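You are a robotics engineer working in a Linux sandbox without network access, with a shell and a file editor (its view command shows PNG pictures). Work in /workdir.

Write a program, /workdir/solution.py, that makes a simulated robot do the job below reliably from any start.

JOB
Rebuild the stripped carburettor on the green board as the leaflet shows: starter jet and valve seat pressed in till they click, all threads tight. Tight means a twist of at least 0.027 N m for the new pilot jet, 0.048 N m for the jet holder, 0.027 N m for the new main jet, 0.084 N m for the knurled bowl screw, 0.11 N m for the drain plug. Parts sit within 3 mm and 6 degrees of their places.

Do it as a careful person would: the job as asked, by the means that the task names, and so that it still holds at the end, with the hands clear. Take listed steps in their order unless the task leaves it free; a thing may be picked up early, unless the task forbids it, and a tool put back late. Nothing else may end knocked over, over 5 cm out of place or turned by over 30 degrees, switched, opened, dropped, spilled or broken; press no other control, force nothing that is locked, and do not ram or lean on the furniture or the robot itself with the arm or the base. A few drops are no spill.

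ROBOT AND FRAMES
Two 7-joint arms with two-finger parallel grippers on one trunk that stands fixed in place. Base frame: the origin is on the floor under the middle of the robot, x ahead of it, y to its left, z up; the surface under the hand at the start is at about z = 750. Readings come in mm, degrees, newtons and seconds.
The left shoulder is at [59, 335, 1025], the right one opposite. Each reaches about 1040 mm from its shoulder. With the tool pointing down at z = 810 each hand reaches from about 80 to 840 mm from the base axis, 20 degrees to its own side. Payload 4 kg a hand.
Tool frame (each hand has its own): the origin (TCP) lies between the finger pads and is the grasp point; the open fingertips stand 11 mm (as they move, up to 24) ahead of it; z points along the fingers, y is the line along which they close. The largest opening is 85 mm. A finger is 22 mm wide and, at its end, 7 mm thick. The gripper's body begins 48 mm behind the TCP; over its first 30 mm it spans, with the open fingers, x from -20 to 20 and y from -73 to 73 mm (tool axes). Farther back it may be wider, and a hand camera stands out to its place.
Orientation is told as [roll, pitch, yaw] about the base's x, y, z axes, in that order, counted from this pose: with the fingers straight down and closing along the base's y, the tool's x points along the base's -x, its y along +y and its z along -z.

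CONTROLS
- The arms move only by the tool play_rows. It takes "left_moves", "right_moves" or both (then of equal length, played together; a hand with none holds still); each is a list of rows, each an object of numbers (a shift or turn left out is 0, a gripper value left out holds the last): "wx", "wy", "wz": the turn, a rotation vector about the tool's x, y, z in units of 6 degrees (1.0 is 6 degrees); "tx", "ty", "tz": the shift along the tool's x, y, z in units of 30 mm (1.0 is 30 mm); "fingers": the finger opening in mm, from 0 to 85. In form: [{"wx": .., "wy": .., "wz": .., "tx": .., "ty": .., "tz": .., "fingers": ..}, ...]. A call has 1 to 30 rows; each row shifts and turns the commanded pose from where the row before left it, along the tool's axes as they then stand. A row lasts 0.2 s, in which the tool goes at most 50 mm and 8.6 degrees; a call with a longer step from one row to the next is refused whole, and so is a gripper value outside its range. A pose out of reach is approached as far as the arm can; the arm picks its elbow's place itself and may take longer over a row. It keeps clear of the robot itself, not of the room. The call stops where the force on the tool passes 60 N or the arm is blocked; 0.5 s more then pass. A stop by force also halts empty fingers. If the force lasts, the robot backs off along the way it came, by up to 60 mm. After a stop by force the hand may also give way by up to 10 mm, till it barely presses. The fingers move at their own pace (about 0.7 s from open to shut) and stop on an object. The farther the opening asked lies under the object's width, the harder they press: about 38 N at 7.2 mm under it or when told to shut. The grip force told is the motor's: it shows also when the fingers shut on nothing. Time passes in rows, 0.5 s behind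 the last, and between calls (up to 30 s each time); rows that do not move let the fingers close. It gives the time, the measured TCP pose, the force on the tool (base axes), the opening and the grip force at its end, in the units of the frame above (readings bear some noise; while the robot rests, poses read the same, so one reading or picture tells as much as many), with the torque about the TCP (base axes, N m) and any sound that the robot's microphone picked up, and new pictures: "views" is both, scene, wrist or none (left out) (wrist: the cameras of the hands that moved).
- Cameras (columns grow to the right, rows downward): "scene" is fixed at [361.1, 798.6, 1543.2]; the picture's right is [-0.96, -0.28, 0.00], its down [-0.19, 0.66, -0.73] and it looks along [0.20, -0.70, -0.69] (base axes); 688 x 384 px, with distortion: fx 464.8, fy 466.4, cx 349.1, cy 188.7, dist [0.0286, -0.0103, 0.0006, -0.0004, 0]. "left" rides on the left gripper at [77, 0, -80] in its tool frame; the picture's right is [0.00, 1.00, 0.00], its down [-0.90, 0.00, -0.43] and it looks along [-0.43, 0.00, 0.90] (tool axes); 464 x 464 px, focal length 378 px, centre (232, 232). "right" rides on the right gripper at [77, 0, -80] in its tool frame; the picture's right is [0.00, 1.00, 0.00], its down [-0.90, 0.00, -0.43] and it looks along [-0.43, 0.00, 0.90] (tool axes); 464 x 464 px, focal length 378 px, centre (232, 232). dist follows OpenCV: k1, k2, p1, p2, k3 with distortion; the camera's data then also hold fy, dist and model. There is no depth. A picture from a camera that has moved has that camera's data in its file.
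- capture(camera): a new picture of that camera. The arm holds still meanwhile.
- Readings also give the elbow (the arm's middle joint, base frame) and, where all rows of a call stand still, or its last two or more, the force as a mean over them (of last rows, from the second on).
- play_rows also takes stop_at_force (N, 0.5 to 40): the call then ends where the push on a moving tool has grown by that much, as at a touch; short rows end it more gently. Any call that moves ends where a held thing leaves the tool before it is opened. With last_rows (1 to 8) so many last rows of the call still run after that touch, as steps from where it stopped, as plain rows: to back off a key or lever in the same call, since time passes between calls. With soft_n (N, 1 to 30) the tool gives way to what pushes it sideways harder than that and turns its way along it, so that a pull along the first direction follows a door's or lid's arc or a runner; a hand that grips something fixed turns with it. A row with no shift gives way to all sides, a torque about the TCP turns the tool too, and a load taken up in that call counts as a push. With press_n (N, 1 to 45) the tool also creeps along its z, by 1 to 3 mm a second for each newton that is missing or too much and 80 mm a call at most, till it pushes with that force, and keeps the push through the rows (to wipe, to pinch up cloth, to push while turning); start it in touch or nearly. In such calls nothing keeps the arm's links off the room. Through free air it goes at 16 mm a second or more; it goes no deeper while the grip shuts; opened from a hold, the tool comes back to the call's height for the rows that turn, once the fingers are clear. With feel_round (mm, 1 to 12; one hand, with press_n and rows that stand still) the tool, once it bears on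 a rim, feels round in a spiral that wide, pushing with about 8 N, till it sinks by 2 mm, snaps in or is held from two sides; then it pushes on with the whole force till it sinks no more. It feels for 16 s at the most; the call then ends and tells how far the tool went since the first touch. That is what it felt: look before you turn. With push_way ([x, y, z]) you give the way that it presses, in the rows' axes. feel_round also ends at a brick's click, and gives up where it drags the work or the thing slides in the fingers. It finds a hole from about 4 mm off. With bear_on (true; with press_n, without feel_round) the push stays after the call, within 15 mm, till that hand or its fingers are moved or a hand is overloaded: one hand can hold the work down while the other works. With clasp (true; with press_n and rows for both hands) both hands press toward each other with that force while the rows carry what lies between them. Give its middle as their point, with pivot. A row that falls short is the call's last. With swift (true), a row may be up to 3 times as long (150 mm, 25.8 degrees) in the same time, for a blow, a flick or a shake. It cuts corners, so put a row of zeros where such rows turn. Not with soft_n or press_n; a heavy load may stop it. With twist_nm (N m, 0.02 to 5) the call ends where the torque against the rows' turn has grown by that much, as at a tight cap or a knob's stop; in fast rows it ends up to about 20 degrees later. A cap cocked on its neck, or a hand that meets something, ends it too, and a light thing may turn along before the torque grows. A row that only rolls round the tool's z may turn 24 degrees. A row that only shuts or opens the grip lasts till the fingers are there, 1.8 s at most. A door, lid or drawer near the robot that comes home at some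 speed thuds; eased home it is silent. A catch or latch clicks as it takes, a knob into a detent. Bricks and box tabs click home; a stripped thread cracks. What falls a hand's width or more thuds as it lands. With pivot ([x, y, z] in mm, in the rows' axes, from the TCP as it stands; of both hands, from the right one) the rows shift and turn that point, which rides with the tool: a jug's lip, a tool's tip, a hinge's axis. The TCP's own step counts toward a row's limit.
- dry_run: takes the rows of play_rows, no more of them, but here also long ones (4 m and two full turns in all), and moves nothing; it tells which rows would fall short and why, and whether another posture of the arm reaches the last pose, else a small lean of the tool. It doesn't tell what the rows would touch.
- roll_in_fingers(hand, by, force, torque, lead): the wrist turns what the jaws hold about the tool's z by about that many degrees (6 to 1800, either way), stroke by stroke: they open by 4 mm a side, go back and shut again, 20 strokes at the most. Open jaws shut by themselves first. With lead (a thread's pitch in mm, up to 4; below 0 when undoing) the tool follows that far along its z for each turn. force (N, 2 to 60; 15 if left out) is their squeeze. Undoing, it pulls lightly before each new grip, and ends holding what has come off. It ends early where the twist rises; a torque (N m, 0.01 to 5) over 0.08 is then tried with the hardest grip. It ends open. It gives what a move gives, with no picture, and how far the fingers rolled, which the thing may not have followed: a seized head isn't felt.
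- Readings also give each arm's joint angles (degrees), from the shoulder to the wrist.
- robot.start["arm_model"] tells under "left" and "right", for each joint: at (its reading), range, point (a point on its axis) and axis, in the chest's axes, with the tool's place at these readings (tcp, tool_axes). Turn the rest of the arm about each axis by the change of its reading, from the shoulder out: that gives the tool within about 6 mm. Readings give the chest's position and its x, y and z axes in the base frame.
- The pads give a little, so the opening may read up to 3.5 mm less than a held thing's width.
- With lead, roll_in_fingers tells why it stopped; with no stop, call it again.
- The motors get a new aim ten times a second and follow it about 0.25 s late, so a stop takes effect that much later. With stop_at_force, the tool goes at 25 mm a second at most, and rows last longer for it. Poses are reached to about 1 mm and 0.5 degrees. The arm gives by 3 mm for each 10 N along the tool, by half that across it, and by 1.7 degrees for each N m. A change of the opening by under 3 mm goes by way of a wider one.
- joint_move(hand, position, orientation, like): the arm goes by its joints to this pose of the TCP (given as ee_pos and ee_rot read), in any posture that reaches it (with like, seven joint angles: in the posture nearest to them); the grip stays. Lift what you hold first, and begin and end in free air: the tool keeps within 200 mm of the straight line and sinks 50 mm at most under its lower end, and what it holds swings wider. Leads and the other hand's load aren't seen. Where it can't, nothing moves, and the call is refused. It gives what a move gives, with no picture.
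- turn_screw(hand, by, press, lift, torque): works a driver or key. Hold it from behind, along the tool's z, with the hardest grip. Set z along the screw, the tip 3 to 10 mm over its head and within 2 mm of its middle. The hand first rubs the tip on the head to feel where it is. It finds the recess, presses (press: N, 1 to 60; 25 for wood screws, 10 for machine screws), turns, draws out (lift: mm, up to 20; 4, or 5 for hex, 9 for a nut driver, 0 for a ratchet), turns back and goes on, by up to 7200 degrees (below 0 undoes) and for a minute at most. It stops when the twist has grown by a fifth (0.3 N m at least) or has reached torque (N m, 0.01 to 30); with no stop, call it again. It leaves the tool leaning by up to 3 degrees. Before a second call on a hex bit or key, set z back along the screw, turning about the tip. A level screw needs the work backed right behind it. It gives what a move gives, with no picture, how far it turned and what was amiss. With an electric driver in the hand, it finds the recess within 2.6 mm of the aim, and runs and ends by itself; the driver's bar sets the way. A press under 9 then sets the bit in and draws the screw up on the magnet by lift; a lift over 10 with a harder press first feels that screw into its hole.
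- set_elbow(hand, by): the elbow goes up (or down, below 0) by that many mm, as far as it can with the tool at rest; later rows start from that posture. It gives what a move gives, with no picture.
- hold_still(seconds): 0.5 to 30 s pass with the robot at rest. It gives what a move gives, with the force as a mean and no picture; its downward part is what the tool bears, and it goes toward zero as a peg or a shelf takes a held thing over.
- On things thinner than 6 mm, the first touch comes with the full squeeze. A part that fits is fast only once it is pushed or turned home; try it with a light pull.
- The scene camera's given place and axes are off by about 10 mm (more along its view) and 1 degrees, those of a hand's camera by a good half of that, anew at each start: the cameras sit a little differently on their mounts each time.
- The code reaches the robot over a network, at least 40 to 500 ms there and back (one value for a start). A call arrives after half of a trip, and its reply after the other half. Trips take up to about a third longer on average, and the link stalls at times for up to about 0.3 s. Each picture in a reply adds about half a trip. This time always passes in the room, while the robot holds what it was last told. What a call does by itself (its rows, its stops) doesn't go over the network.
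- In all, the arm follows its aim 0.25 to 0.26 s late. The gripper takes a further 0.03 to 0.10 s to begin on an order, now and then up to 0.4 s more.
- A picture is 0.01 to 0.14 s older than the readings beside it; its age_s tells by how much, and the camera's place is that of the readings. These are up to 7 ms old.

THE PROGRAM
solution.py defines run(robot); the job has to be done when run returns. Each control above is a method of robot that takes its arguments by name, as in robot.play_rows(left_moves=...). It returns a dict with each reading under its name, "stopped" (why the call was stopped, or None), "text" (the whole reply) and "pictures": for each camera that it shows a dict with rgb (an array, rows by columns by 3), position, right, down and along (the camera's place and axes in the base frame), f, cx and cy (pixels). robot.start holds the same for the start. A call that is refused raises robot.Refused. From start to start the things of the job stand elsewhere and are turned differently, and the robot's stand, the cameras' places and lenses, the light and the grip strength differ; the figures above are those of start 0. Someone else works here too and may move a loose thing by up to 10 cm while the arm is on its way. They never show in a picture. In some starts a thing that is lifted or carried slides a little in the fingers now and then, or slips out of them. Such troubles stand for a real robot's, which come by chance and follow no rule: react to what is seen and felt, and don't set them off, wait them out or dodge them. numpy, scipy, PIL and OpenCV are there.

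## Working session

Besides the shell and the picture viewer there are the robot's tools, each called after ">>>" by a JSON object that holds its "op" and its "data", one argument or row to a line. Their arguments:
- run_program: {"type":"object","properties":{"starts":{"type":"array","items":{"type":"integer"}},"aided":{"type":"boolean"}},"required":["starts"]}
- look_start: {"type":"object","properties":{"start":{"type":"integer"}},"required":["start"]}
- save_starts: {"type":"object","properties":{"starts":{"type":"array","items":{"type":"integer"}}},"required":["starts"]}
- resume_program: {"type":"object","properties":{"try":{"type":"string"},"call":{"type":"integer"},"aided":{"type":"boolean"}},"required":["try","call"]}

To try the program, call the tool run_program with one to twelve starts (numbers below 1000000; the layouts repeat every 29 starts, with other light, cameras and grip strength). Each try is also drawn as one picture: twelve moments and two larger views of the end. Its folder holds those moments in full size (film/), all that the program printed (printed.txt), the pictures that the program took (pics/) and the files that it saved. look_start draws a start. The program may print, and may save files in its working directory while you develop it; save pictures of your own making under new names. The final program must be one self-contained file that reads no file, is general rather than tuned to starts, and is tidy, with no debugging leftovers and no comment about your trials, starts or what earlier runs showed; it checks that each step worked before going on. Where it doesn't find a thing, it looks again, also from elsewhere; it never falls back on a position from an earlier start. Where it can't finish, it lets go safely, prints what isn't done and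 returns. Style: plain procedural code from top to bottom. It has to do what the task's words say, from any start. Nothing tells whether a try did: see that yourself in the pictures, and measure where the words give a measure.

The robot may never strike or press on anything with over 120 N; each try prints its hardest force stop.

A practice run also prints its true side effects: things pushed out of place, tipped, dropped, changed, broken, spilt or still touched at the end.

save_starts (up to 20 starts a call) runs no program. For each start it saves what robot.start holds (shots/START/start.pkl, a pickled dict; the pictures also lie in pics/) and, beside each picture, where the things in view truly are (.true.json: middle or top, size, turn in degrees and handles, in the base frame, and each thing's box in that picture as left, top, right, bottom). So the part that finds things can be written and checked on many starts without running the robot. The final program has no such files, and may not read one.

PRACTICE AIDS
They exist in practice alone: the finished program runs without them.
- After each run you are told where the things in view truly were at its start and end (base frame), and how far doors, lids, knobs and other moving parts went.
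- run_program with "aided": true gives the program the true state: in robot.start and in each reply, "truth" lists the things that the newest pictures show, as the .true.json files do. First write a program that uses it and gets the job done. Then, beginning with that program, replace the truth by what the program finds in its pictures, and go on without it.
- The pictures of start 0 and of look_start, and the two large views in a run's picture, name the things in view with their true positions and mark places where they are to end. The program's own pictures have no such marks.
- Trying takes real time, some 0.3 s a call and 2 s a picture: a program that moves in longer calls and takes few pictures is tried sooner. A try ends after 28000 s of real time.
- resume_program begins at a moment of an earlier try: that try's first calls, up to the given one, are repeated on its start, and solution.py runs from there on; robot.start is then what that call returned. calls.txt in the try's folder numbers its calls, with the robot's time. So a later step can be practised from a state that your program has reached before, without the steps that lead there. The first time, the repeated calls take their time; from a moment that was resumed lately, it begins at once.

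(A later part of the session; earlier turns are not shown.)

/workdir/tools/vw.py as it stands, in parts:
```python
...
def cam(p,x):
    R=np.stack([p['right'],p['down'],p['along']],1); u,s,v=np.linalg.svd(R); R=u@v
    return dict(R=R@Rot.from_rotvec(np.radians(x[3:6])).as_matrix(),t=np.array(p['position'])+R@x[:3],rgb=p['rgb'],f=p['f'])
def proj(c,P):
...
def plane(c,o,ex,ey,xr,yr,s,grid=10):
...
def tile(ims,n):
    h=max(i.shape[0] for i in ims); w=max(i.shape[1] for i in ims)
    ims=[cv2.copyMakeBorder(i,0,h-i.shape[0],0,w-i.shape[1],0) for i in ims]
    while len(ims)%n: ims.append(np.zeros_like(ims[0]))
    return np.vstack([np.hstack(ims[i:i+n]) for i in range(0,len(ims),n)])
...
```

```bash
cd /workdir; python3 - <<'E'
import sys; sys.path.insert(0,'tools')
from vw import *
P=pickle.load(open('runs/006_start0/pics.pkl','rb'))
for i,p in enumerate(P): print(i,p['name'],np.round(p['tcp'][0]),np.round(p['position']),end=' | ')
def cr(p): 
    im=cv2.resize(p['rgb'][110:330,112:352,::-1],None,fx=1.6,fy=1.6,interpolation=cv2.INTER_CUBIC); cv2.putText(im,p['name'],(2,14),0,.5,(0,255,255)); return im
cv2.imwrite('v/a.png',tile([cr(p) for p in P[:17]],5))
cv2.imwrite('v/b.png',tile([cr(p) for p in P[17:]],5))
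E
```

```text
0 float [640. 262. 820.] [564. 261. 901.] | 1 float [611. 296. 821.] [612. 218. 900.] | 2 float [610. 272. 828.] [611. 167. 869.] | 3 float [588. 263. 825.] [679. 262. 891.] | 4 main [648. 256. 800.] [726. 254. 880.] | 5 main [676. 285. 795.] [677. 208. 876.] | 6 main [687. 260. 811.] [588. 222. 842.] | 7 pilot [659. 169. 808.] [560. 131. 839.] | 8 pilot [676. 177. 799.] [604. 150. 879.] | 9 pilot [642. 194. 798.] [656. 117. 878.] | 10 starter [517. 122. 802.] [442. 135. 882.] | 11 starter [500. 126. 814.] [396. 144. 845.] | 12 seat [553. 104. 898.] [527. 175. 978.] | 13 seat [553. 104. 898.] [527. 175. 978.] | 14 holder [551. 102. 898.] [526. 174. 978.] | 15 holder [551. 102. 898.] [525. 174. 977.] | 16 holder [635.  -6. 798.] [649. -82. 879.] | 17 gasket [ 686. -179.  831.] [ 608. -179.  911.] | 18 gasket [ 651. -180.  840.] [ 542. -180.  871.] | 19 gasket [ 654. -187.  838.] [653. -86. 886.] | 20 gasket [ 656. -209.  831.] [ 655. -131.  911.] | 21 screw [ 676. -316.  859.] [ 676. -240.  940.] | 22 screw [ 703. -285.  859.] [ 626. -283.  939.] | 23 screw [ 678. -284.  870.] [ 572. -283.  900.] | 24 washer [ 630. -292.  812.] [ 554. -278.  893.] | 25 washer [ 599. -289.  823.] [ 599. -181.  854.] | 26 washer [ 602. -316.  813.] [ 600. -238.  893.] | 27 plug [ 584. -365.  812.] [ 582. -288.  891.] | 28 plug [ 552. -335.  812.] [ 628. -334.  892.] | 29 plug [ 583. -328.  821.] [ 583. -434.  853.] | 30 collar [ 521. -280.  855.] [ 521. -386.  885.] | 31 collar [ 521. -256.  844.] [ 520. -332.  923.] | 32 collar [ 492. -286.  845.] [ 568. -284.  926.] | 33 bowl [ 468. -226.  874.] [ 506. -159.  954.] | 34 bowl [ 511. -213.  876.] [ 443. -173.  955.] | 35 bowl [ 480. -198.  882.] [ 390. -145.  922.] | 36 bowl [ 512. -188.  874.] [ 439. -214.  954.] | 
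```

View /workdir/v/a.png

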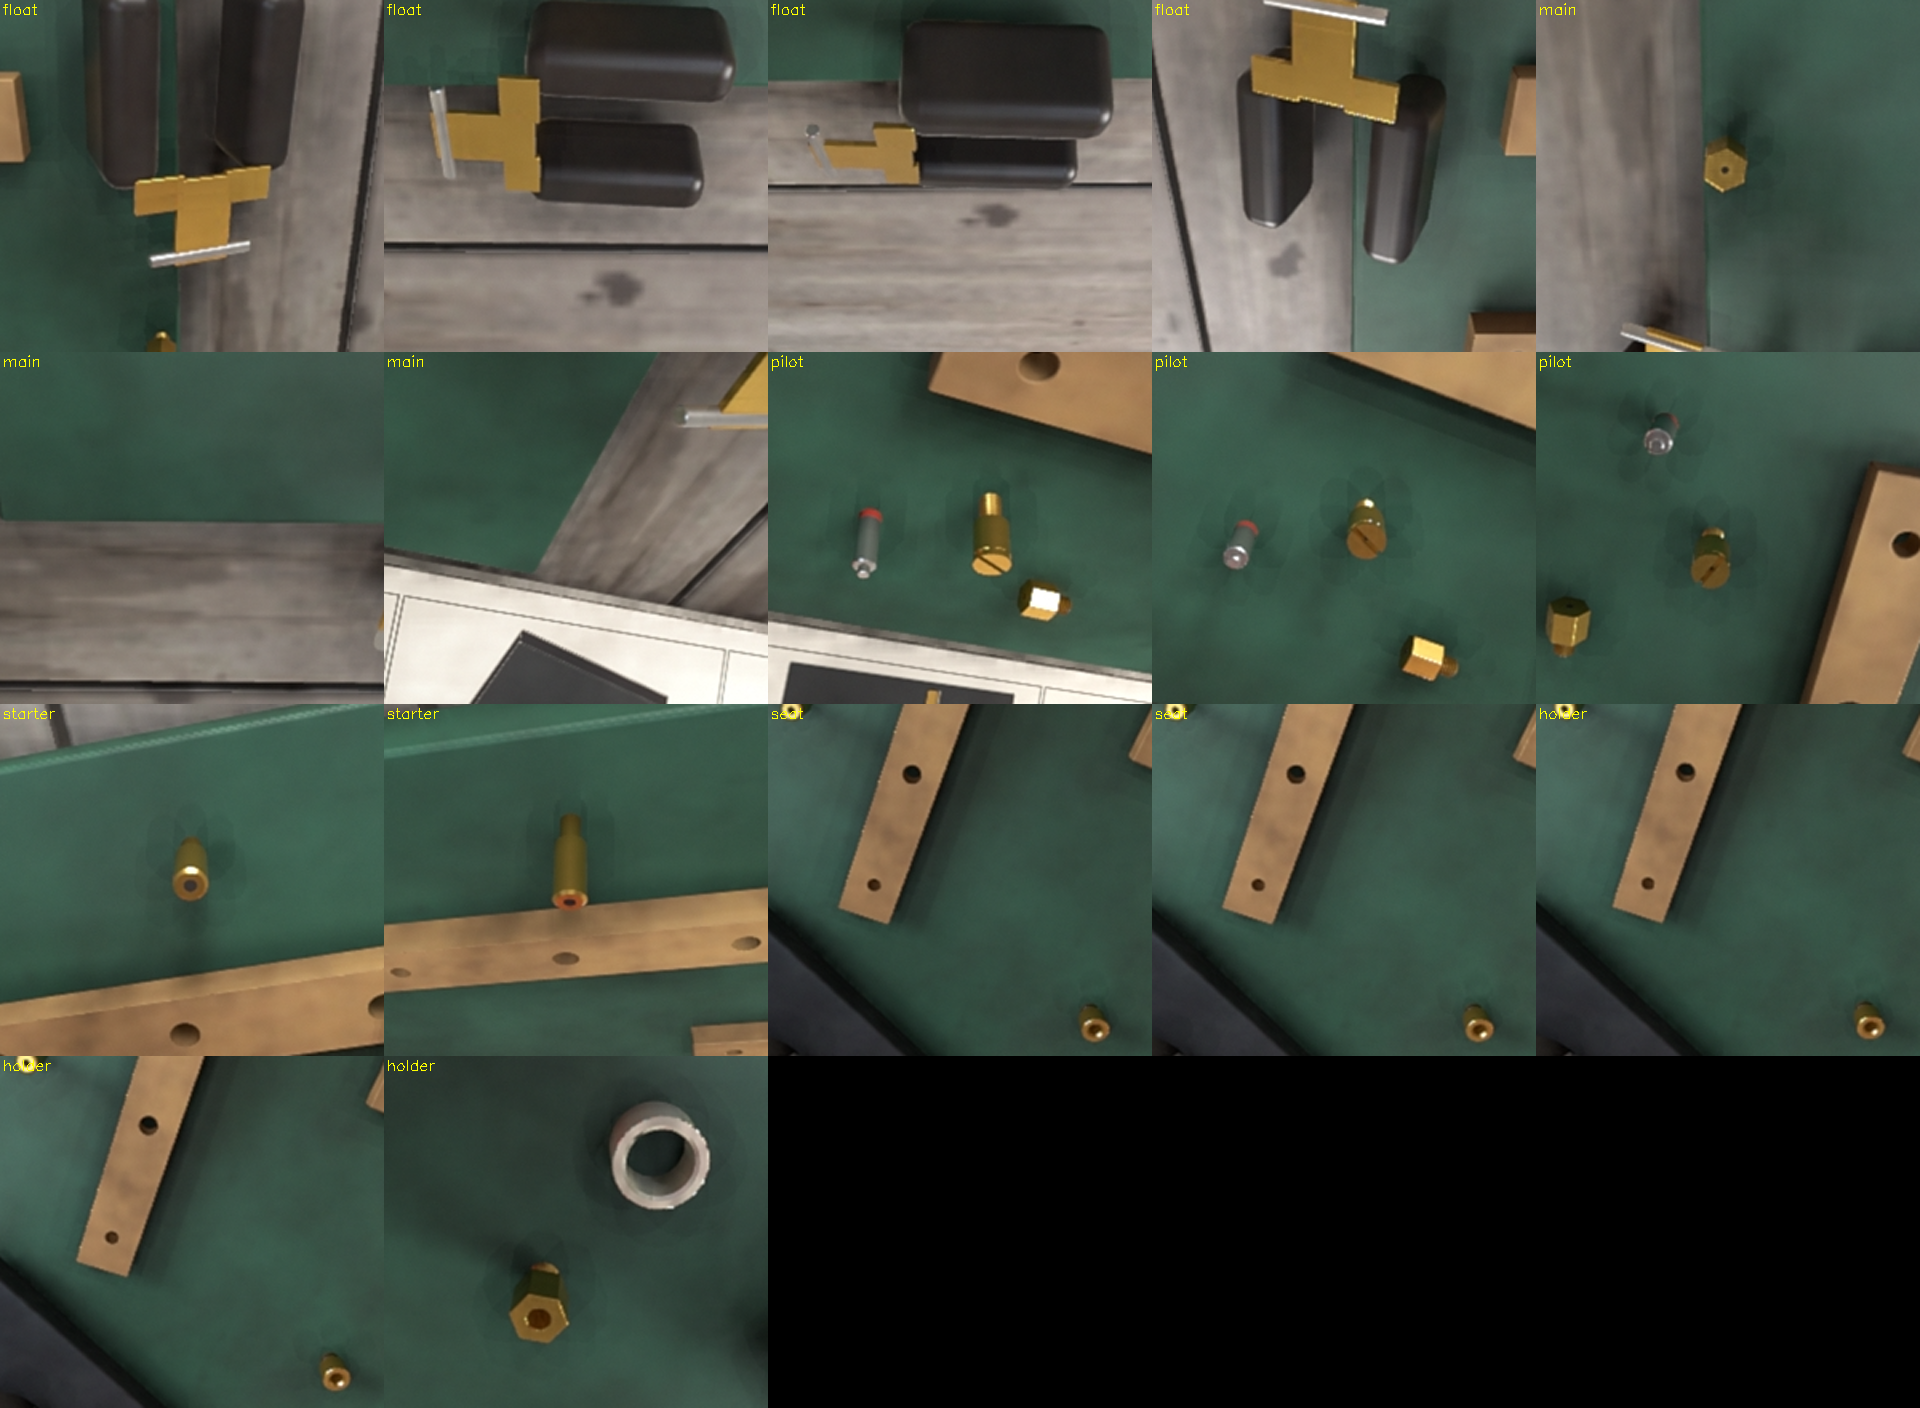

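View /workdir/v/b.png

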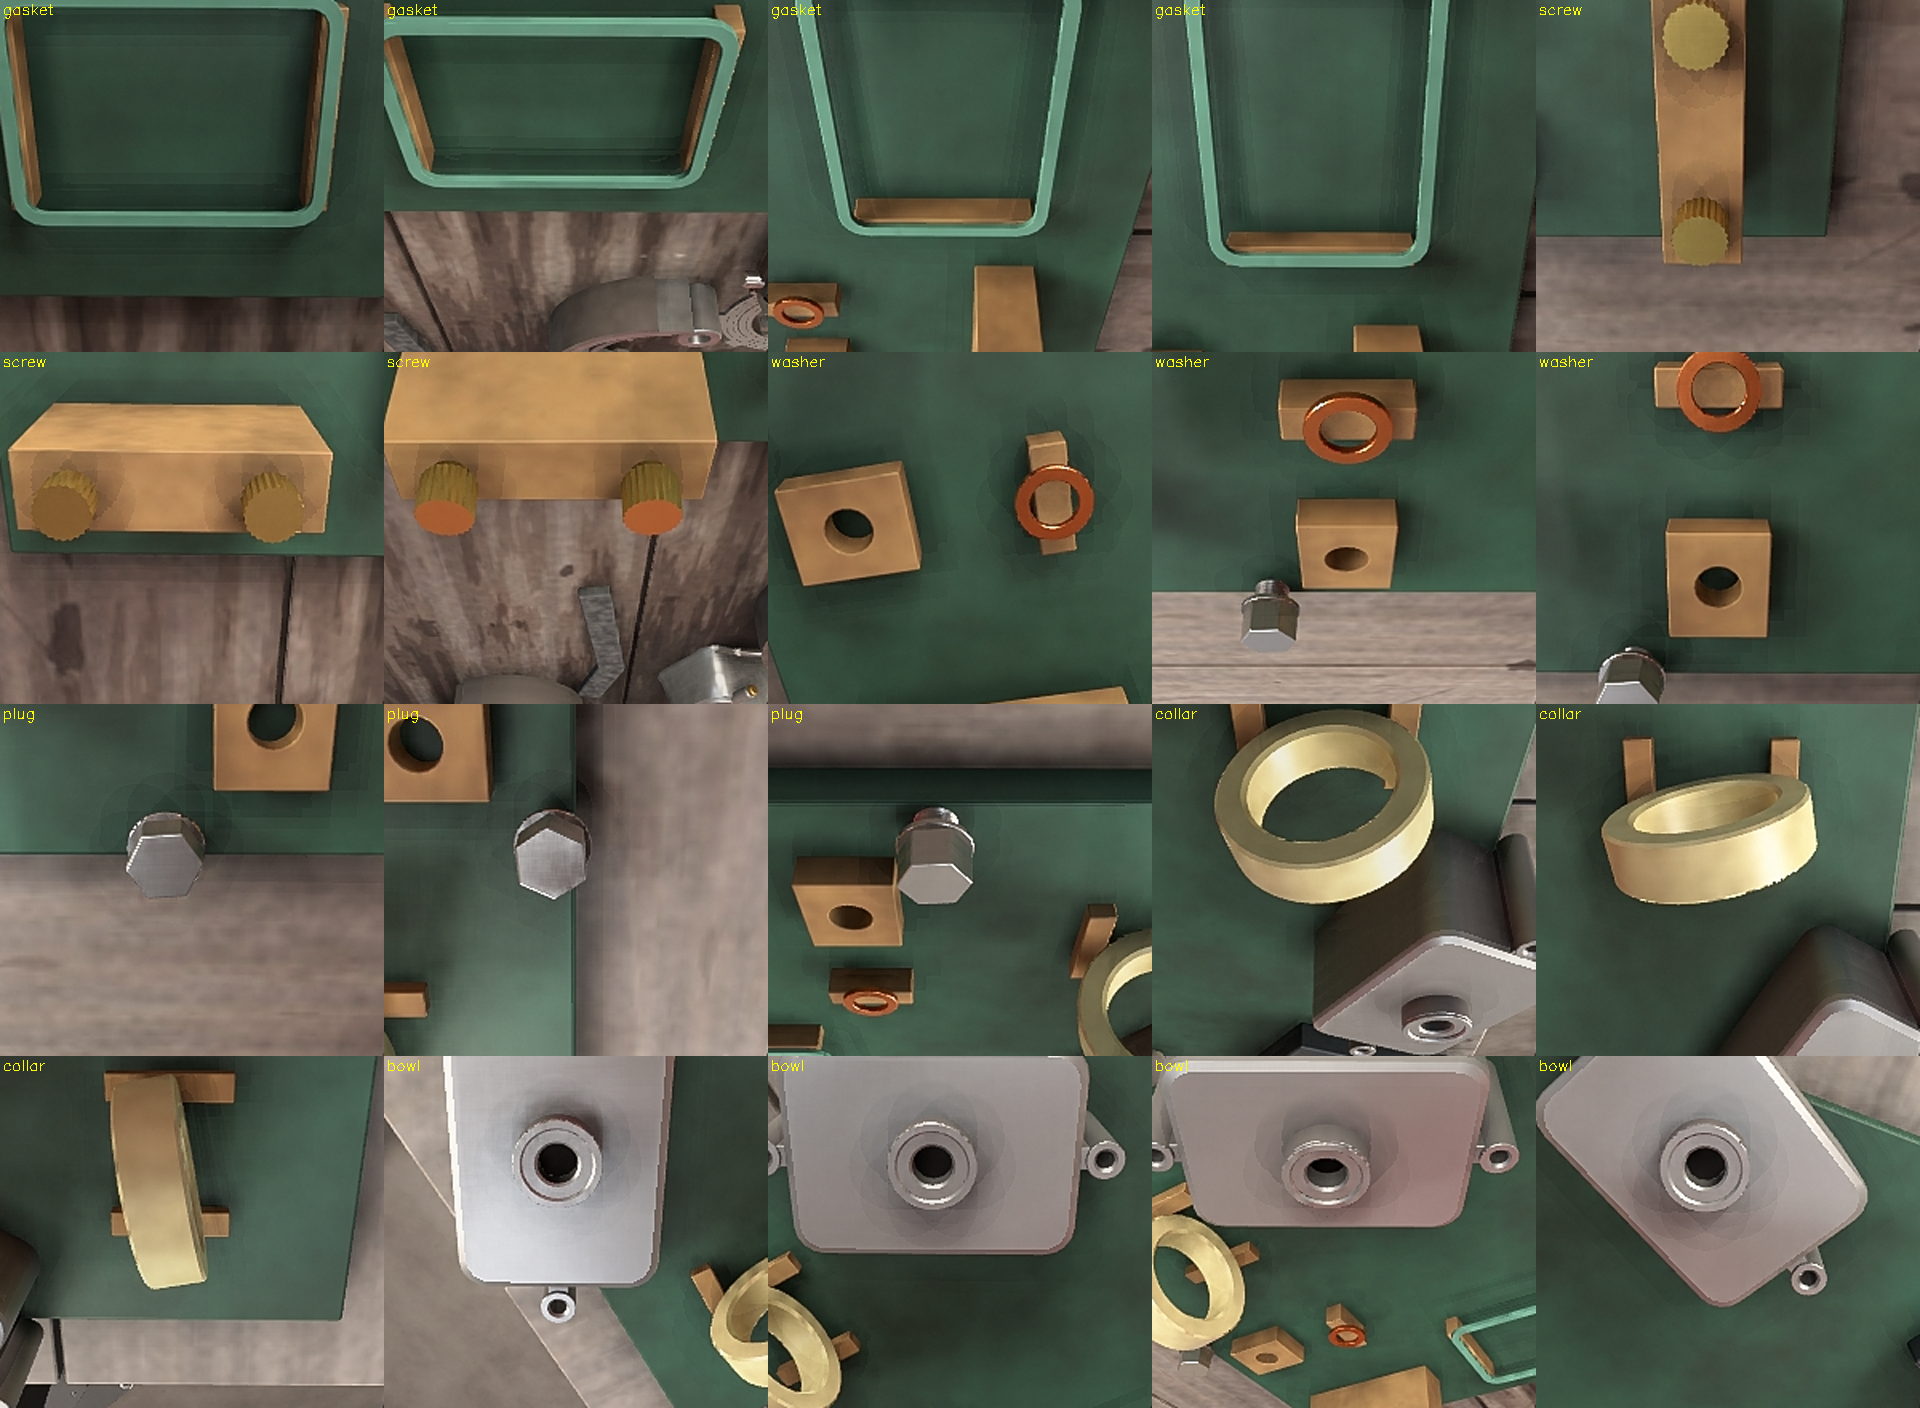

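```bash
cd /workdir; python3 - <<'E'
import sys; sys.path.insert(0,'tools')
from vw import *
P=pickle.load(open('runs/005_start0/pics.pkl','rb'))
a=np.arctan2(.43,.9026)
RC=np.array([[0,1,0],[-np.cos(a),0,-np.sin(a)],[-np.sin(a),0,np.cos(a)]]).T
x=np.array([2.397,2.589,-0.208,0.179,-0.468,-0.012])
def tc(p): return dict(R=RC@Rot.from_rotvec(np.radians(x[3:6])).as_matrix(),t=np.array([77,0,-80.])+RC@x[:3],rgb=p['rgb'],f=378.5)
ims=[]
for i in (0,13,14,16,18):
    ims.append(plane(tc(P[i]),[11,0,0],[0,1,0],[0,0,1],(-62,62) if i in(0,13) else (-40,40),(-32,30),7,5))
cv2.imwrite('v/a.png',np.vstack([np.hstack(ims[:2]),cv2.copyMakeBorder(np.hstack(ims[2:]),0,0,0,56,0)]))
print([P[i]['w'] for i in (0,13,14,16,18)])
E
```

```text
[85.2, 60.4, 40.1, 15.1, 0.0]
```

View /workdir/v/a.png

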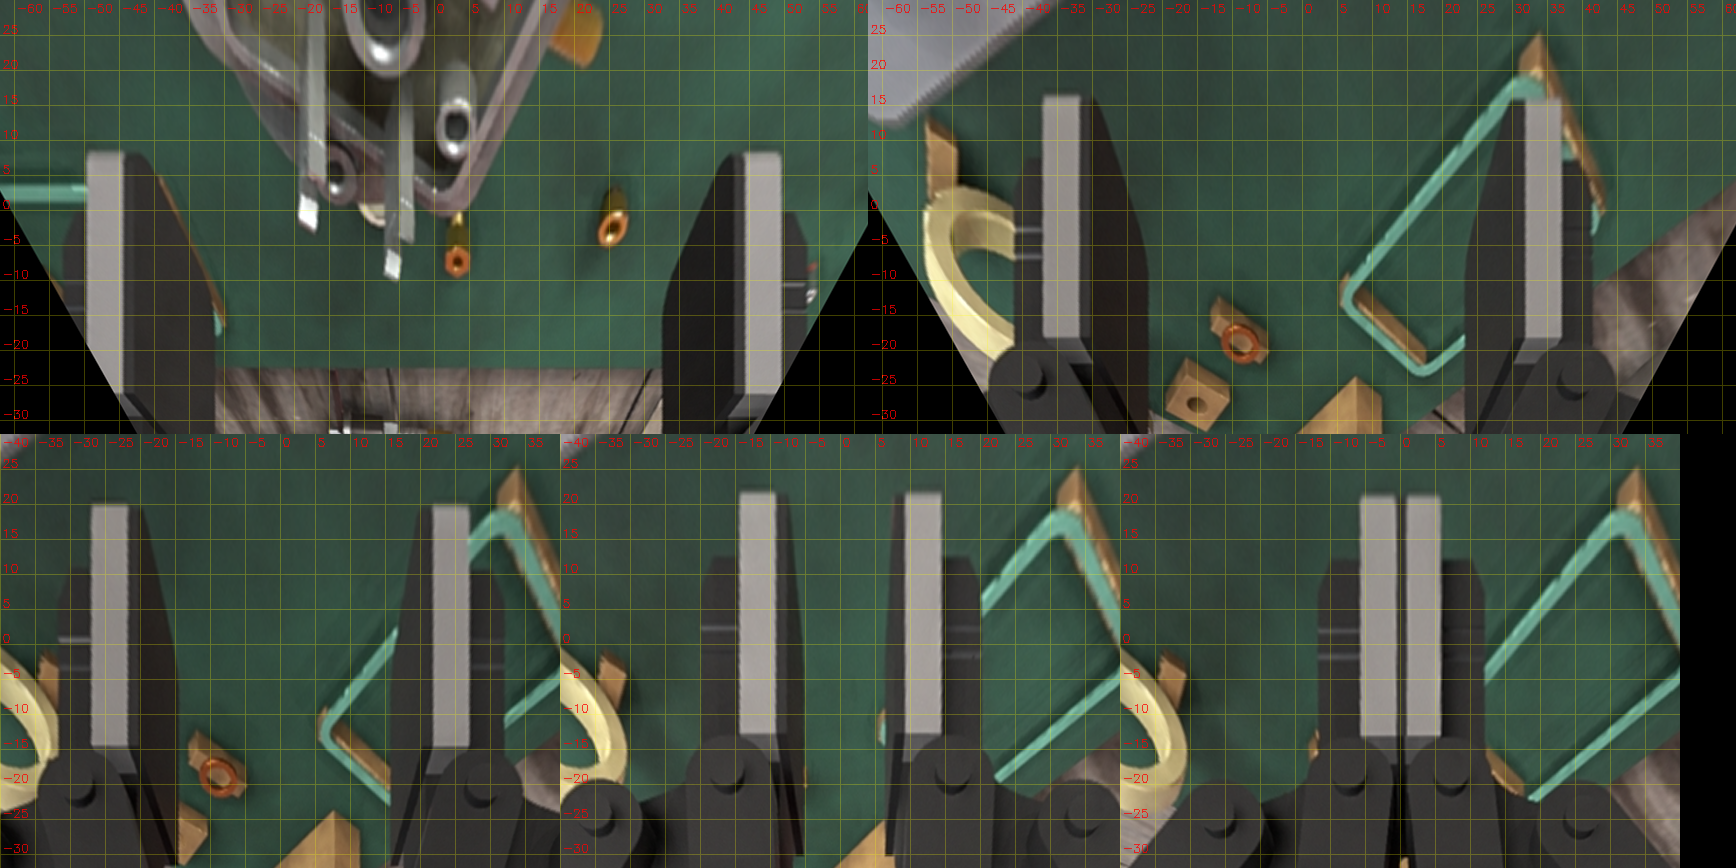

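```bash
cd /workdir; mkdir -p src; cat > src/10_base.py <<'E'
"""Rebuild the stripped carburettor as its leaflet shows. Lengths are in mm, angles in degrees."""
import numpy as np
import cv2
from scipy import ndimage
from scipy.spatial.transform import Rotation

HANDS = ("left", "right")
SIDE = {"left": 1.0, "right": -1.0}
X, Y, Z = np.eye(3)
TOOL_DOWN = np.diag([-1.0, 1.0, -1.0])
CAMERA_PLACE = np.array([77.0, 0.0, -80.0])
CAMERA_AXES = np.array([[0, 1, 0], [-0.9026, 0, -0.4305], [-0.4305, 0, 0.9026]]).T
WRIST_TO_TCP = 309.5
ARM_REACH = 724.0
BENCH_Z = 750.0
BOARD_Z = 762.0
TRAVEL_Z = 965.0

state = {}


class Trouble(Exception):
    """A step did not work."""


# ---------------------------------------------------------------- geometry

def unit(v):
    return np.asarray(v, float) / np.linalg.norm(v)


def turn(vector):
    """The rotation matrix for a rotation vector in degrees."""
    return Rotation.from_rotvec(np.asarray(vector, float), degrees=True).as_matrix()


def turn_of(matrix):
    return Rotation.from_matrix(matrix).as_rotvec(degrees=True)


def align(a, b):
    """The least rotation that takes direction a to direction b."""
    axis = np.cross(a, b)
    size = np.linalg.norm(axis)
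    if size < 1e-9:
        return np.eye(3) if np.dot(a, b) > 0 else turn(180 * unit(np.cross(a, [0.6, 0.8, 0.1])))
    return turn(axis / size * np.degrees(np.arctan2(size, np.dot(a, b))))


def angle_between(a, b):
    return float(np.degrees(np.arccos(np.clip(np.dot(unit(a), unit(b)), -1, 1))))


def heading(v):
    return float(np.degrees(np.arctan2(v[1], v[0])))


def wrap(angle, period=360.0):
    return (angle + period / 2) % period - period / 2


def frame(position=(0, 0, 0), rotation=np.eye(3)):
    pose = np.eye(4)
    pose[:3, :3], pose[:3, 3] = rotation, position
    return pose


def shifted(pose, shift):
    return frame(pose[:3, 3] + shift, pose[:3, :3])


def apply(pose, points):
    return np.asarray(points, float) @ pose[:3, :3].T + pose[:3, 3]


def inverse(pose):
    return frame(-pose[:3, :3].T @ pose[:3, 3], pose[:3, :3].T)


def pointing_down(yaw, lean=0.0):
    """Tool axes at this yaw, leaning about the closing axis (above 0 lifts the camera)."""
    return turn(yaw * Z) @ turn(lean * Y) @ TOOL_DOWN


def yaw_of(pose):
    return heading(pose[:3, 1]) - 90


def fingertip(opening):
    """How far the fingertips stand ahead of the TCP."""
    return float(np.sqrt(57.15 ** 2 - (opening / 2 - 5.5) ** 2) - 32.7)


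# ---------------------------------------------------------------- arms

def call(name, **arguments):
    reply = getattr(state["robot"], name)(**arguments)
    if "left_ee_pos" in reply:
        state["now"] = reply
    return reply


def tool(hand):
    """The tool's pose, in the frame that the hand's camera reports in."""
    now = state["now"]
    axes = Rotation.from_euler("xyz", now[hand + "_ee_rot"], degrees=True).as_matrix() @ TOOL_DOWN
    return frame(np.array(now[hand + "_ee_pos"]) + state["bias"][hand], axes)


def opening(hand):
    return state["now"][hand + "_gripper_width"]


def force(hand):
    return np.array(state["now"].get(hand + "_mean force", state["now"][hand + "_contact_force"]))


def from_shoulder(hand, pose):
    return apply(pose, -WRIST_TO_TCP * Z) - state["shoulder"][hand]


def stretch(hand, pose):
    return float(np.linalg.norm(from_shoulder(hand, pose)))


def wrist_turn(hand, pose):
    """The tool's yaw within the wrist's range, 0 to 360: at both ends the camera faces the shoulder."""
    return (yaw_of(pose) - heading(from_shoulder(hand, pose))) % 360


def present_wrist_turn(hand):
    by_joint = 180 - SIDE[hand] * state["now"][hand + "_joint angles"][6]
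    return by_joint + wrap(wrist_turn(hand, tool(hand)) - by_joint)


def reachable(hand, pose, spare=0.0):
    return stretch(hand, pose) <= ARM_REACH - spare and abs(wrist_turn(hand, pose) - 180) <= 168


def within_reach(hand, pose):
    """The pose, drawn level toward the shoulder as far as the arm needs."""
    arm = from_shoulder(hand, pose)
    excess = np.hypot(*arm[:2]) - np.sqrt(max(ARM_REACH ** 2 - arm[2] ** 2, 0))
    return shifted(pose, -max(excess, 0) * unit(arm * [1, 1, 0]))


def row(shift=(0, 0, 0), rotation=(0, 0, 0), fingers=None):
    values = np.r_[np.asarray(shift) / 30, np.asarray(rotation) / 6]
    result = dict(zip(("tx", "ty", "tz", "wx", "wy", "wz"), map(float, values)))
    if fingers is not None:
        result["fingers"] = float(np.clip(fingers, 0, 85))
    return result


def rows_between(start, end, spin, step):
    """Rows along a straight line; the tool turns by spin about the vertical and leans as needed."""
    lean = turn_of(start[:3, :3].T @ turn(-spin * Z) @ end[:3, :3])
    way = end[:3, 3] - start[:3, 3]
    count = int(max(np.linalg.norm(way) / step, (abs(spin) + np.linalg.norm(lean)) / 8.2)) + 1
    poses = [frame(start[:3, 3] + s * way, turn(s * spin * Z) @ start[:3, :3] @ turn(s * lean))
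             for s in np.linspace(0, 1, count + 1)]
    steps = [inverse(a) @ b for a, b in zip(poses, poses[1:])]
    return [row(s[:3, 3], turn_of(s[:3, :3])) for s in steps]


def play(hand, rows, **options):
    for first in range(0, len(rows), 30):
        reply = call("play_rows", **{hand + "_moves": rows[first:first + 30]}, **options)
        if reply["stopped"]:
            break
    return reply


def move(hand, *poses, step=45.0, fingers=None, **options):
    """Go through the poses in straight lines, turning the way that the wrist's range allows."""
    start, wrist = tool(hand), present_wrist_turn(hand)
    rows = []
    for end in poses:
        spin = wrap(yaw_of(end) - yaw_of(start))
        reached = wrist + spin - wrap(heading(from_shoulder(hand, end)) - heading(from_shoulder(hand, start)))
        unwind = 0.0 if abs(spin) < 5 else wrist_turn(hand, end) - reached
        rows += rows_between(start, end, spin + unwind, step)
        start, wrist = end, reached + unwind
    if fingers is not None:
        rows[0]["fingers"] = float(np.clip(fingers, 0, 85))
    return play(hand, rows, **options)


def park(hand):
    place = np.array([370.0, 440.0 * SIDE[hand], 1010.0])
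    travel(hand, frame(place, pointing_down(heading(place - state["shoulder"][hand]) + 90 * SIDE[hand])))


def travel(hand, goal, height=TRAVEL_Z, **options):
    """Go to the goal by way of a safe height."""
    start = tool(hand)
    way = [within_reach(hand, shifted(pose, (height - pose[2, 3]) * Z))
           for pose in (start, goal) if pose[2, 3] < height - 3]
    return move(hand, *way, goal, **options)


def begin(robot):
    start = robot.start
    chest = np.array(start["chest position"])
    state.update(robot=robot, now=start, bias={hand: np.zeros(3) for hand in HANDS},
                 shoulder={hand: chest + [59.0, 335.0 * SIDE[hand], 0.0] for hand in HANDS},
                 mount={hand: np.zeros(6) for hand in HANDS})
E
cat > src/dev_survey.py <<'E'
import pickle, time
def board_rough(robot):
    pts=[]
    for name,p in robot.start['pictures'].items():
        if name=='scene': continue
        rgb=p['rgb'].astype(float)+4
        m=(rgb[...,1]>1.25*rgb[...,0])&(rgb[...,1]>1.05*rgb[...,2])
        m=ndimage.binary_opening(m,iterations=3)
        v,u=np.nonzero(m)
        d=p['along']+np.outer((u-231.5)/p['f'],p['right'])+np.outer((v-231.5)/p['f'],p['down'])
        q=p['position']+d*((762-p['position'][2])/d[:,2:])
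        pts.append(q[(q[:,0]<900)&(abs(q[:,1])<600)])
    q=np.vstack(pts); lo,hi=np.percentile(q,[.2,99.8],axis=0)
    print('board',lo,hi)
    return (lo+hi)/2
def run(robot):
    begin(robot)
    b=board_rough(robot)
    pics=[]
    def sh(h):
        p=robot.capture(camera=h)['pictures'][h]; p['tool']=tool(h); p['hand']=h; p['w']=opening(h); pics.append(p)
    t0=time.time()
    park('right')
    for hand,ys in(('left',(400,285,170,55)),('right',(-405,-290,-175,-60))):
        for far in (0,1):
            for y in (ys[::-1] if far else ys):
                pt=np.array([b[0]+(0 if far else -30),b[1]+y,762])
                az=heading(pt-state['shoulder'][hand])
                yaw=180 if far else SIDE[hand]*max(0,SIDE[hand]*az+22)
                R=pointing_down(yaw)
                goal=within_reach(hand,frame(pt-R@(CAMERA_PLACE+285*CAMERA_AXES[:,2]),R))
                r=move(hand,goal); 
                e=np.linalg.norm(tool(hand)[:3,3]-goal[:3,3])
                if e>3 or r['stopped']: print('off',hand,y,far,e,r['stopped'],r[hand+'_joint angles'],stretch(hand,goal))
                sh(hand)
        if hand=='left': park(hand)
    print('real',time.time()-t0)
    pickle.dump(pics,open('pics.pkl','wb'))
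E
cat src/10_base.py src/dev_survey.py > solution.py
```

```text
(no output)
```

>>> {"op": "run_program", "data": {
  "starts": [9,14,21,24]
}}

```text
start 9: the program ran to its end; ended at 38 s after 34 calls; force stops 0; side effects: none; picture: runs/007_start9/film.png
truly, at the start (base frame, mm): stripped carburettor body middle [665.0, -44.0, 830.0], turned -90.0 degrees; float needle middle [503.0, 6.0, 758.0], turned -47.0 degrees; twin float middle [715.0, 88.0, 774.0], turned -177.0 degrees; jet baffle middle [560.0, -65.0, 768.0], turned 135.0 degrees; bowl gasket middle [705.0, -180.0, 772.0], turned -90.0 degrees; washed float bowl middle [583.0, -197.0, 786.0], turned 74.0 degrees; copper washer middle [655.0, -262.0, 772.0], turned -90.0 degrees; intake collar middle [571.0, -285.0, 787.0], turned 180.0 degrees; new pilot jet middle [497.0, 256.0, 754.0], turned 89.0 degrees; starter jet middle [737.0, 282.0, 760.0], turned -135.0 degrees; float valve seat middle [596.0, 273.0, 757.0], turned 85.0 degrees; jet holder middle [517.0, -212.0, 771.0], turned -126.0 degrees; new main jet middle [484.0, -153.0, 756.0], turned -52.0 degrees; drain plug middle [687.0, -366.0, 759.0], turned 68.0 degrees; knurled bowl screw middle [725.0, -262.0, 793.0], turned -90.0 degrees; knurled bowl screw middle [725.0, -307.0, 793.0], turned -90.0 degrees
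truly, at the end (base frame, mm): stripped carburettor body middle [665.0, -44.0, 830.0], turned -90.0 degrees; twin float middle [715.0, 88.0, 774.0], turned -177.0 degrees; jet baffle middle [560.0, -65.0, 768.0], turned 135.0 degrees; washed float bowl middle [583.0, -197.0, 786.0], turned 74.0 degrees; intake collar middle [571.0, -285.0, 787.0], turned 180.0 degrees; new pilot jet middle [497.0, 256.0, 754.0], turned 89.0 degrees; starter jet middle [737.0, 282.0, 760.0], turned -135.0 degrees; float valve seat middle [596.0, 273.0, 757.0], turned 85.0 degrees; jet holder middle [517.0, -212.0, 771.0], turned -126.0 degrees; drain plug middle [687.0, -366.0, 759.0], turned 68.0 degrees; knurled bowl screw middle [725.0, -262.0, 793.0], turned -90.0 degrees; emery stick middle [944.0, -270.0, 753.0], turned 8.0 degrees; brake shoe middle [882.0, -154.0, 762.0], turned 162.0 degrees; worn brake shoe middle [1025.0, -310.0, 762.0], turned 38.0 degrees; gas lighter middle [849.0, -818.0, 884.0], turned -86.0 degrees; fuel tap lever middle [800.0, -97.0, 759.0], turned to 0.0 degrees (shut 0.0, open 90.0)
truly, parts that move: fuel tap lever turns from 0 (shut) to 90 (open) degrees: 0 at the start, 0 to 0 on the way, 0 at the end
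board [ 509.01235915 -339.17561583  762.        ] [763.47524018 259.48853067 762.        ]
off left 55 0 3.4885277953994396 None [20.6, 45.2, -24.6, 62.6, 17.6, 75.5, 137.3] 635.6410393923502
off left 55 1 3.3308391794611634 None [28.1, 63.3, 9.3, 20.3, -8.4, 96.7, -25.1] 724.0
off right -290 1 3.7143915762682393 None [-11.4, 51.1, -30.0, 51.4, 23.2, 82.0, -11.6] 662.081137420985
real 48.41586971282959

start 14: the program ran to its end; ended at 45 s after 34 calls; force stops 0; side effects: none; picture: runs/007_start14/film.png
truly, at the start (base frame, mm): stripped carburettor body middle [591.0, -58.0, 830.0], turned 2.0 degrees; float needle middle [411.0, -9.0, 758.0], turned -169.0 degrees; twin float middle [542.0, 264.0, 769.0], turned -173.0 degrees; jet baffle middle [566.0, 113.0, 768.0], turned 126.0 degrees; bowl gasket middle [605.0, -180.0, 772.0], turned -90.0 degrees; washed float bowl middle [432.0, -131.0, 786.0], turned 41.0 degrees; copper washer middle [555.0, -262.0, 772.0], turned -90.0 degrees; intake collar middle [471.0, -285.0, 787.0], turned 180.0 degrees; new pilot jet middle [458.0, -8.0, 769.0], turned 141.0 degrees; starter jet middle [420.0, 265.0, 760.0], turned -117.0 degrees; float valve seat middle [557.0, 75.0, 769.0], turned 113.0 degrees; jet holder middle [510.0, 132.0, 771.0], turned -135.0 degrees; new main jet middle [563.0, 50.0, 768.0], turned 35.0 degrees; drain plug middle [526.0, -202.0, 771.0], turned 138.0 degrees; knurled bowl screw middle [625.0, -262.0, 793.0], turned -90.0 degrees; knurled bowl screw middle [625.0, -307.0, 793.0], turned -90.0 degrees
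truly, at the end (base frame, mm): stripped carburettor body middle [591.0, -58.0, 830.0], turned 2.0 degrees; twin float middle [542.0, 264.0, 769.0], turned -173.0 degrees; jet baffle middle [566.0, 113.0, 768.0], turned 126.0 degrees; bowl gasket middle [605.0, -180.0, 772.0], turned -90.0 degrees; washed float bowl middle [432.0, -131.0, 786.0], turned 41.0 degrees; copper washer middle [555.0, -262.0, 772.0], turned -90.0 degrees; intake collar middle [471.0, -285.0, 787.0], turned 180.0 degrees; starter jet middle [420.0, 265.0, 760.0], turned -117.0 degrees; float valve seat middle [557.0, 75.0, 769.0], turned 113.0 degrees; jet holder middle [510.0, 132.0, 771.0], turned -135.0 degrees; drain plug middle [526.0, -202.0, 771.0], turned 138.0 degrees; knurled bowl screw middle [625.0, -262.0, 793.0], turned -90.0 degrees; knurled bowl screw middle [625.0, -307.0, 793.0], turned -90.0 degrees; emery stick middle [844.0, -270.0, 753.0], turned 8.0 degrees; brake shoe middle [782.0, -154.0, 762.0], turned 162.0 degrees; worn brake shoe middle [925.0, -310.0, 762.0], turned 38.0 degrees
truly, parts that move: fuel tap lever turns from 0 (shut) to 90 (open) degrees: 0 at the start, 0 to 0 on the way, 0 at the end
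board [ 415.67917204 -337.17785114  762.        ] [659.92747459 258.45612201 762.        ]
off right -290 0 3.915297724594202 None [-31.7, 26.9, -48.4, 102.7, 23.1, 60.7, 133.3] 464.4437288214516
real 54.83821415901184

start 21: the program ran to its end; ended at 43 s after 35 calls; force stops 0; side effects: none; picture: runs/007_start21/film.png
truly, at the start (base frame, mm): stripped carburettor body middle [643.0, -93.0, 830.0], turned -7.0 degrees; twin float middle [515.0, 238.0, 762.0], turned -79.0 degrees; jet baffle middle [492.0, -75.0, 756.0], turned -148.0 degrees; bowl gasket middle [705.0, -230.0, 772.0], turned -90.0 degrees; washed float bowl middle [572.0, -419.0, 780.0], turned -3.0 degrees; copper washer middle [655.0, -312.0, 772.0], turned -90.0 degrees; intake collar middle [571.0, -335.0, 787.0], turned 180.0 degrees; new pilot jet middle [522.0, 169.0, 769.0], turned -66.0 degrees; starter jet middle [734.0, -120.0, 772.0], turned 71.0 degrees; float valve seat middle [495.0, 113.0, 755.0], turned 92.0 degrees; jet holder middle [611.0, -2.0, 771.0], turned 48.0 degrees; new main jet middle [593.0, -284.0, 768.0], turned -126.0 degrees; drain plug middle [518.0, -304.0, 771.0], turned -3.0 degrees; knurled bowl screw middle [725.0, -312.0, 793.0], turned -90.0 degrees; knurled bowl screw middle [725.0, -357.0, 793.0], turned -90.0 degrees; green job board middle [640.0, -90.0, 780.0], turned -90.0 degrees
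truly, at the end (base frame, mm): stripped carburettor body middle [643.0, -93.0, 830.0], turned -7.0 degrees; twin float middle [515.0, 238.0, 762.0], turned -79.0 degrees; bowl gasket middle [705.0, -230.0, 772.0], turned -90.0 degrees; washed float bowl middle [572.0, -419.0, 780.0], turned -3.0 degrees; copper washer middle [655.0, -312.0, 772.0], turned -90.0 degrees; intake collar middle [571.0, -335.0, 787.0], turned 180.0 degrees; starter jet middle [734.0, -120.0, 772.0], turned 71.0 degrees; float valve seat middle [495.0, 113.0, 755.0], turned 92.0 degrees; new main jet middle [593.0, -284.0, 768.0], turned -126.0 degrees; drain plug middle [518.0, -304.0, 771.0], turned -3.0 degrees; knurled bowl screw middle [725.0, -312.0, 793.0], turned -90.0 degrees; knurled bowl screw middle [725.0, -357.0, 793.0], turned -90.0 degrees; emery stick middle [944.0, -320.0, 753.0], turned 8.0 degrees; brake shoe middle [882.0, -204.0, 762.0], turned 162.0 degrees; worn brake shoe middle [1025.0, -360.0, 762.0], turned 38.0 degrees; clutch pressure plate middle [1040.0, -378.0, 767.0], turned -80.0 degrees
truly, parts that move: fuel tap lever turns from 0 (shut) to 90 (open) degrees: 0 at the start, 0 to 0 on the way, 0 at the end
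board [ 516.59090575 -385.62048437  762.        ] [760.68231496 204.50052294 762.        ]
off left 285 0 3.9371919231126946 None [6.7, 35.1, -14.5, 78.6, 8.9, 67.4, 149.8] 571.087291404673
off left 285 1 3.148296598246039 None [17.6, 51.1, 16.2, 47.0, -12.8, 83.0, -5.7] 679.0146642824972
off left 400 1 3.764504075363675 None [8.6, 48.4, 15.9, 52.7, -11.6, 80.2, 4.1] 664.7812563138135
off right -175 0 3.7960660605730867 None [8.4, 32.1, -0.1, 82.3, -0.2, 66.0, 156.8] 558.8337912674615
real 51.82446336746216

start 24: the program ran to its end; ended at 43 s after 34 calls; force stops 0; side effects: none; picture: runs/007_start24/film.png
truly, at the start (base frame, mm): stripped carburettor body middle [575.0, 35.0, 830.0], turned 95.0 degrees; twin float middle [459.0, -11.0, 774.0], turned -23.0 degrees; jet baffle middle [541.0, 301.0, 768.0], turned -30.0 degrees; bowl gasket middle [605.0, -130.0, 772.0], turned -90.0 degrees; washed float bowl middle [480.0, -96.0, 786.0], turned 2.0 degrees; copper washer middle [555.0, -212.0, 772.0], turned -90.0 degrees; intake collar middle [471.0, -235.0, 787.0], turned 180.0 degrees; new pilot jet middle [461.0, 197.0, 769.0], turned -134.0 degrees; starter jet middle [404.0, 290.0, 760.0], turned -38.0 degrees; float valve seat middle [394.0, 100.0, 755.0], turned -90.0 degrees; jet holder middle [620.0, 267.0, 771.0], turned -60.0 degrees; new main jet middle [435.0, 343.0, 756.0], turned -123.0 degrees; drain plug middle [546.0, -318.0, 759.0], turned 91.0 degrees; knurled bowl screw middle [625.0, -212.0, 793.0], turned -90.0 degrees; knurled bowl screw middle [625.0, -257.0, 793.0], turned -90.0 degrees; green job board middle [540.0, 10.0, 780.0], turned -90.0 degrees
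truly, at the end (base frame, mm): stripped carburettor body middle [575.0, 35.0, 830.0], turned 95.0 degrees; twin float middle [459.0, -11.0, 774.0], turned -23.0 degrees; jet baffle middle [541.0, 301.0, 768.0], turned -30.0 degrees; bowl gasket middle [605.0, -130.0, 772.0], turned -90.0 degrees; washed float bowl middle [480.0, -96.0, 786.0], turned 2.0 degrees; intake collar middle [471.0, -235.0, 787.0], turned 180.0 degrees; new pilot jet middle [461.0, 197.0, 769.0], turned -134.0 degrees; starter jet middle [404.0, 290.0, 760.0], turned -38.0 degrees; float valve seat middle [394.0, 100.0, 755.0], turned -90.0 degrees; jet holder middle [620.0, 267.0, 771.0], turned -60.0 degrees; new main jet middle [435.0, 343.0, 756.0], turned -123.0 degrees; drain plug middle [546.0, -318.0, 759.0], turned 91.0 degrees; knurled bowl screw middle [625.0, -212.0, 793.0], turned -90.0 degrees; knurled bowl screw middle [625.0, -257.0, 793.0], turned -90.0 degrees; emery stick middle [844.0, -220.0, 753.0], turned 8.0 degrees; brake shoe middle [782.0, -104.0, 762.0], turned 162.0 degrees
truly, parts that move: fuel tap lever turns from 0 (shut) to 90 (open) degrees: 0 at the start, 0 to 0 on the way, 0 at the end
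board [ 412.11744556 -287.18733048  762.        ] [671.45277684 305.18515885 762.        ]
off left 285 0 3.748249260439682 None [-38.3, 45.9, -79.7, 101.0, 47.1, 75.3, 110.2] 469.5193536782036
off left 170 1 4.173624446828548 None [-1.0, 40.6, -31.9, 73.0, 21.4, 72.0, -31.2] 594.8008942318241
off right -405 0 3.708601437811255 None [-8.6, 21.1, -3.0, 101.1, 1.5, 57.9, 155.1] 471.48191875278394
off right -175 0 3.524727226663988 None [11.0, 25.2, -15.5, 95.9, 7.2, 60.0, 149.9] 494.9121200211851
off right -60 1 3.3416186604872364 None [40.9, 45.2, 29.0, 61.6, -20.6, 78.0, -15.2] 640.4647908076092
off right -175 1 5.038171659328933 None [32.3, 39.9, 28.4, 72.9, -18.8, 71.6, -3.6] 598.3956868168774
off right -290 1 3.739806490173818 None [22.6, 36.0, 30.3, 79.3, -18.4, 69.4, 9.4] 576.5497790632221
real 52.49146866798401
```

```bash
cd /workdir; python3 - <<'E'
import sys; sys.path.insert(0,'tools')
from vw import *
P=pickle.load(open('runs/007_start24/pics.pkl','rb'))
cv2.imwrite('v/a.png',tile([p['rgb'][...,::-1] for p in P[:8]],4))
E
```

```text
(no output)
```

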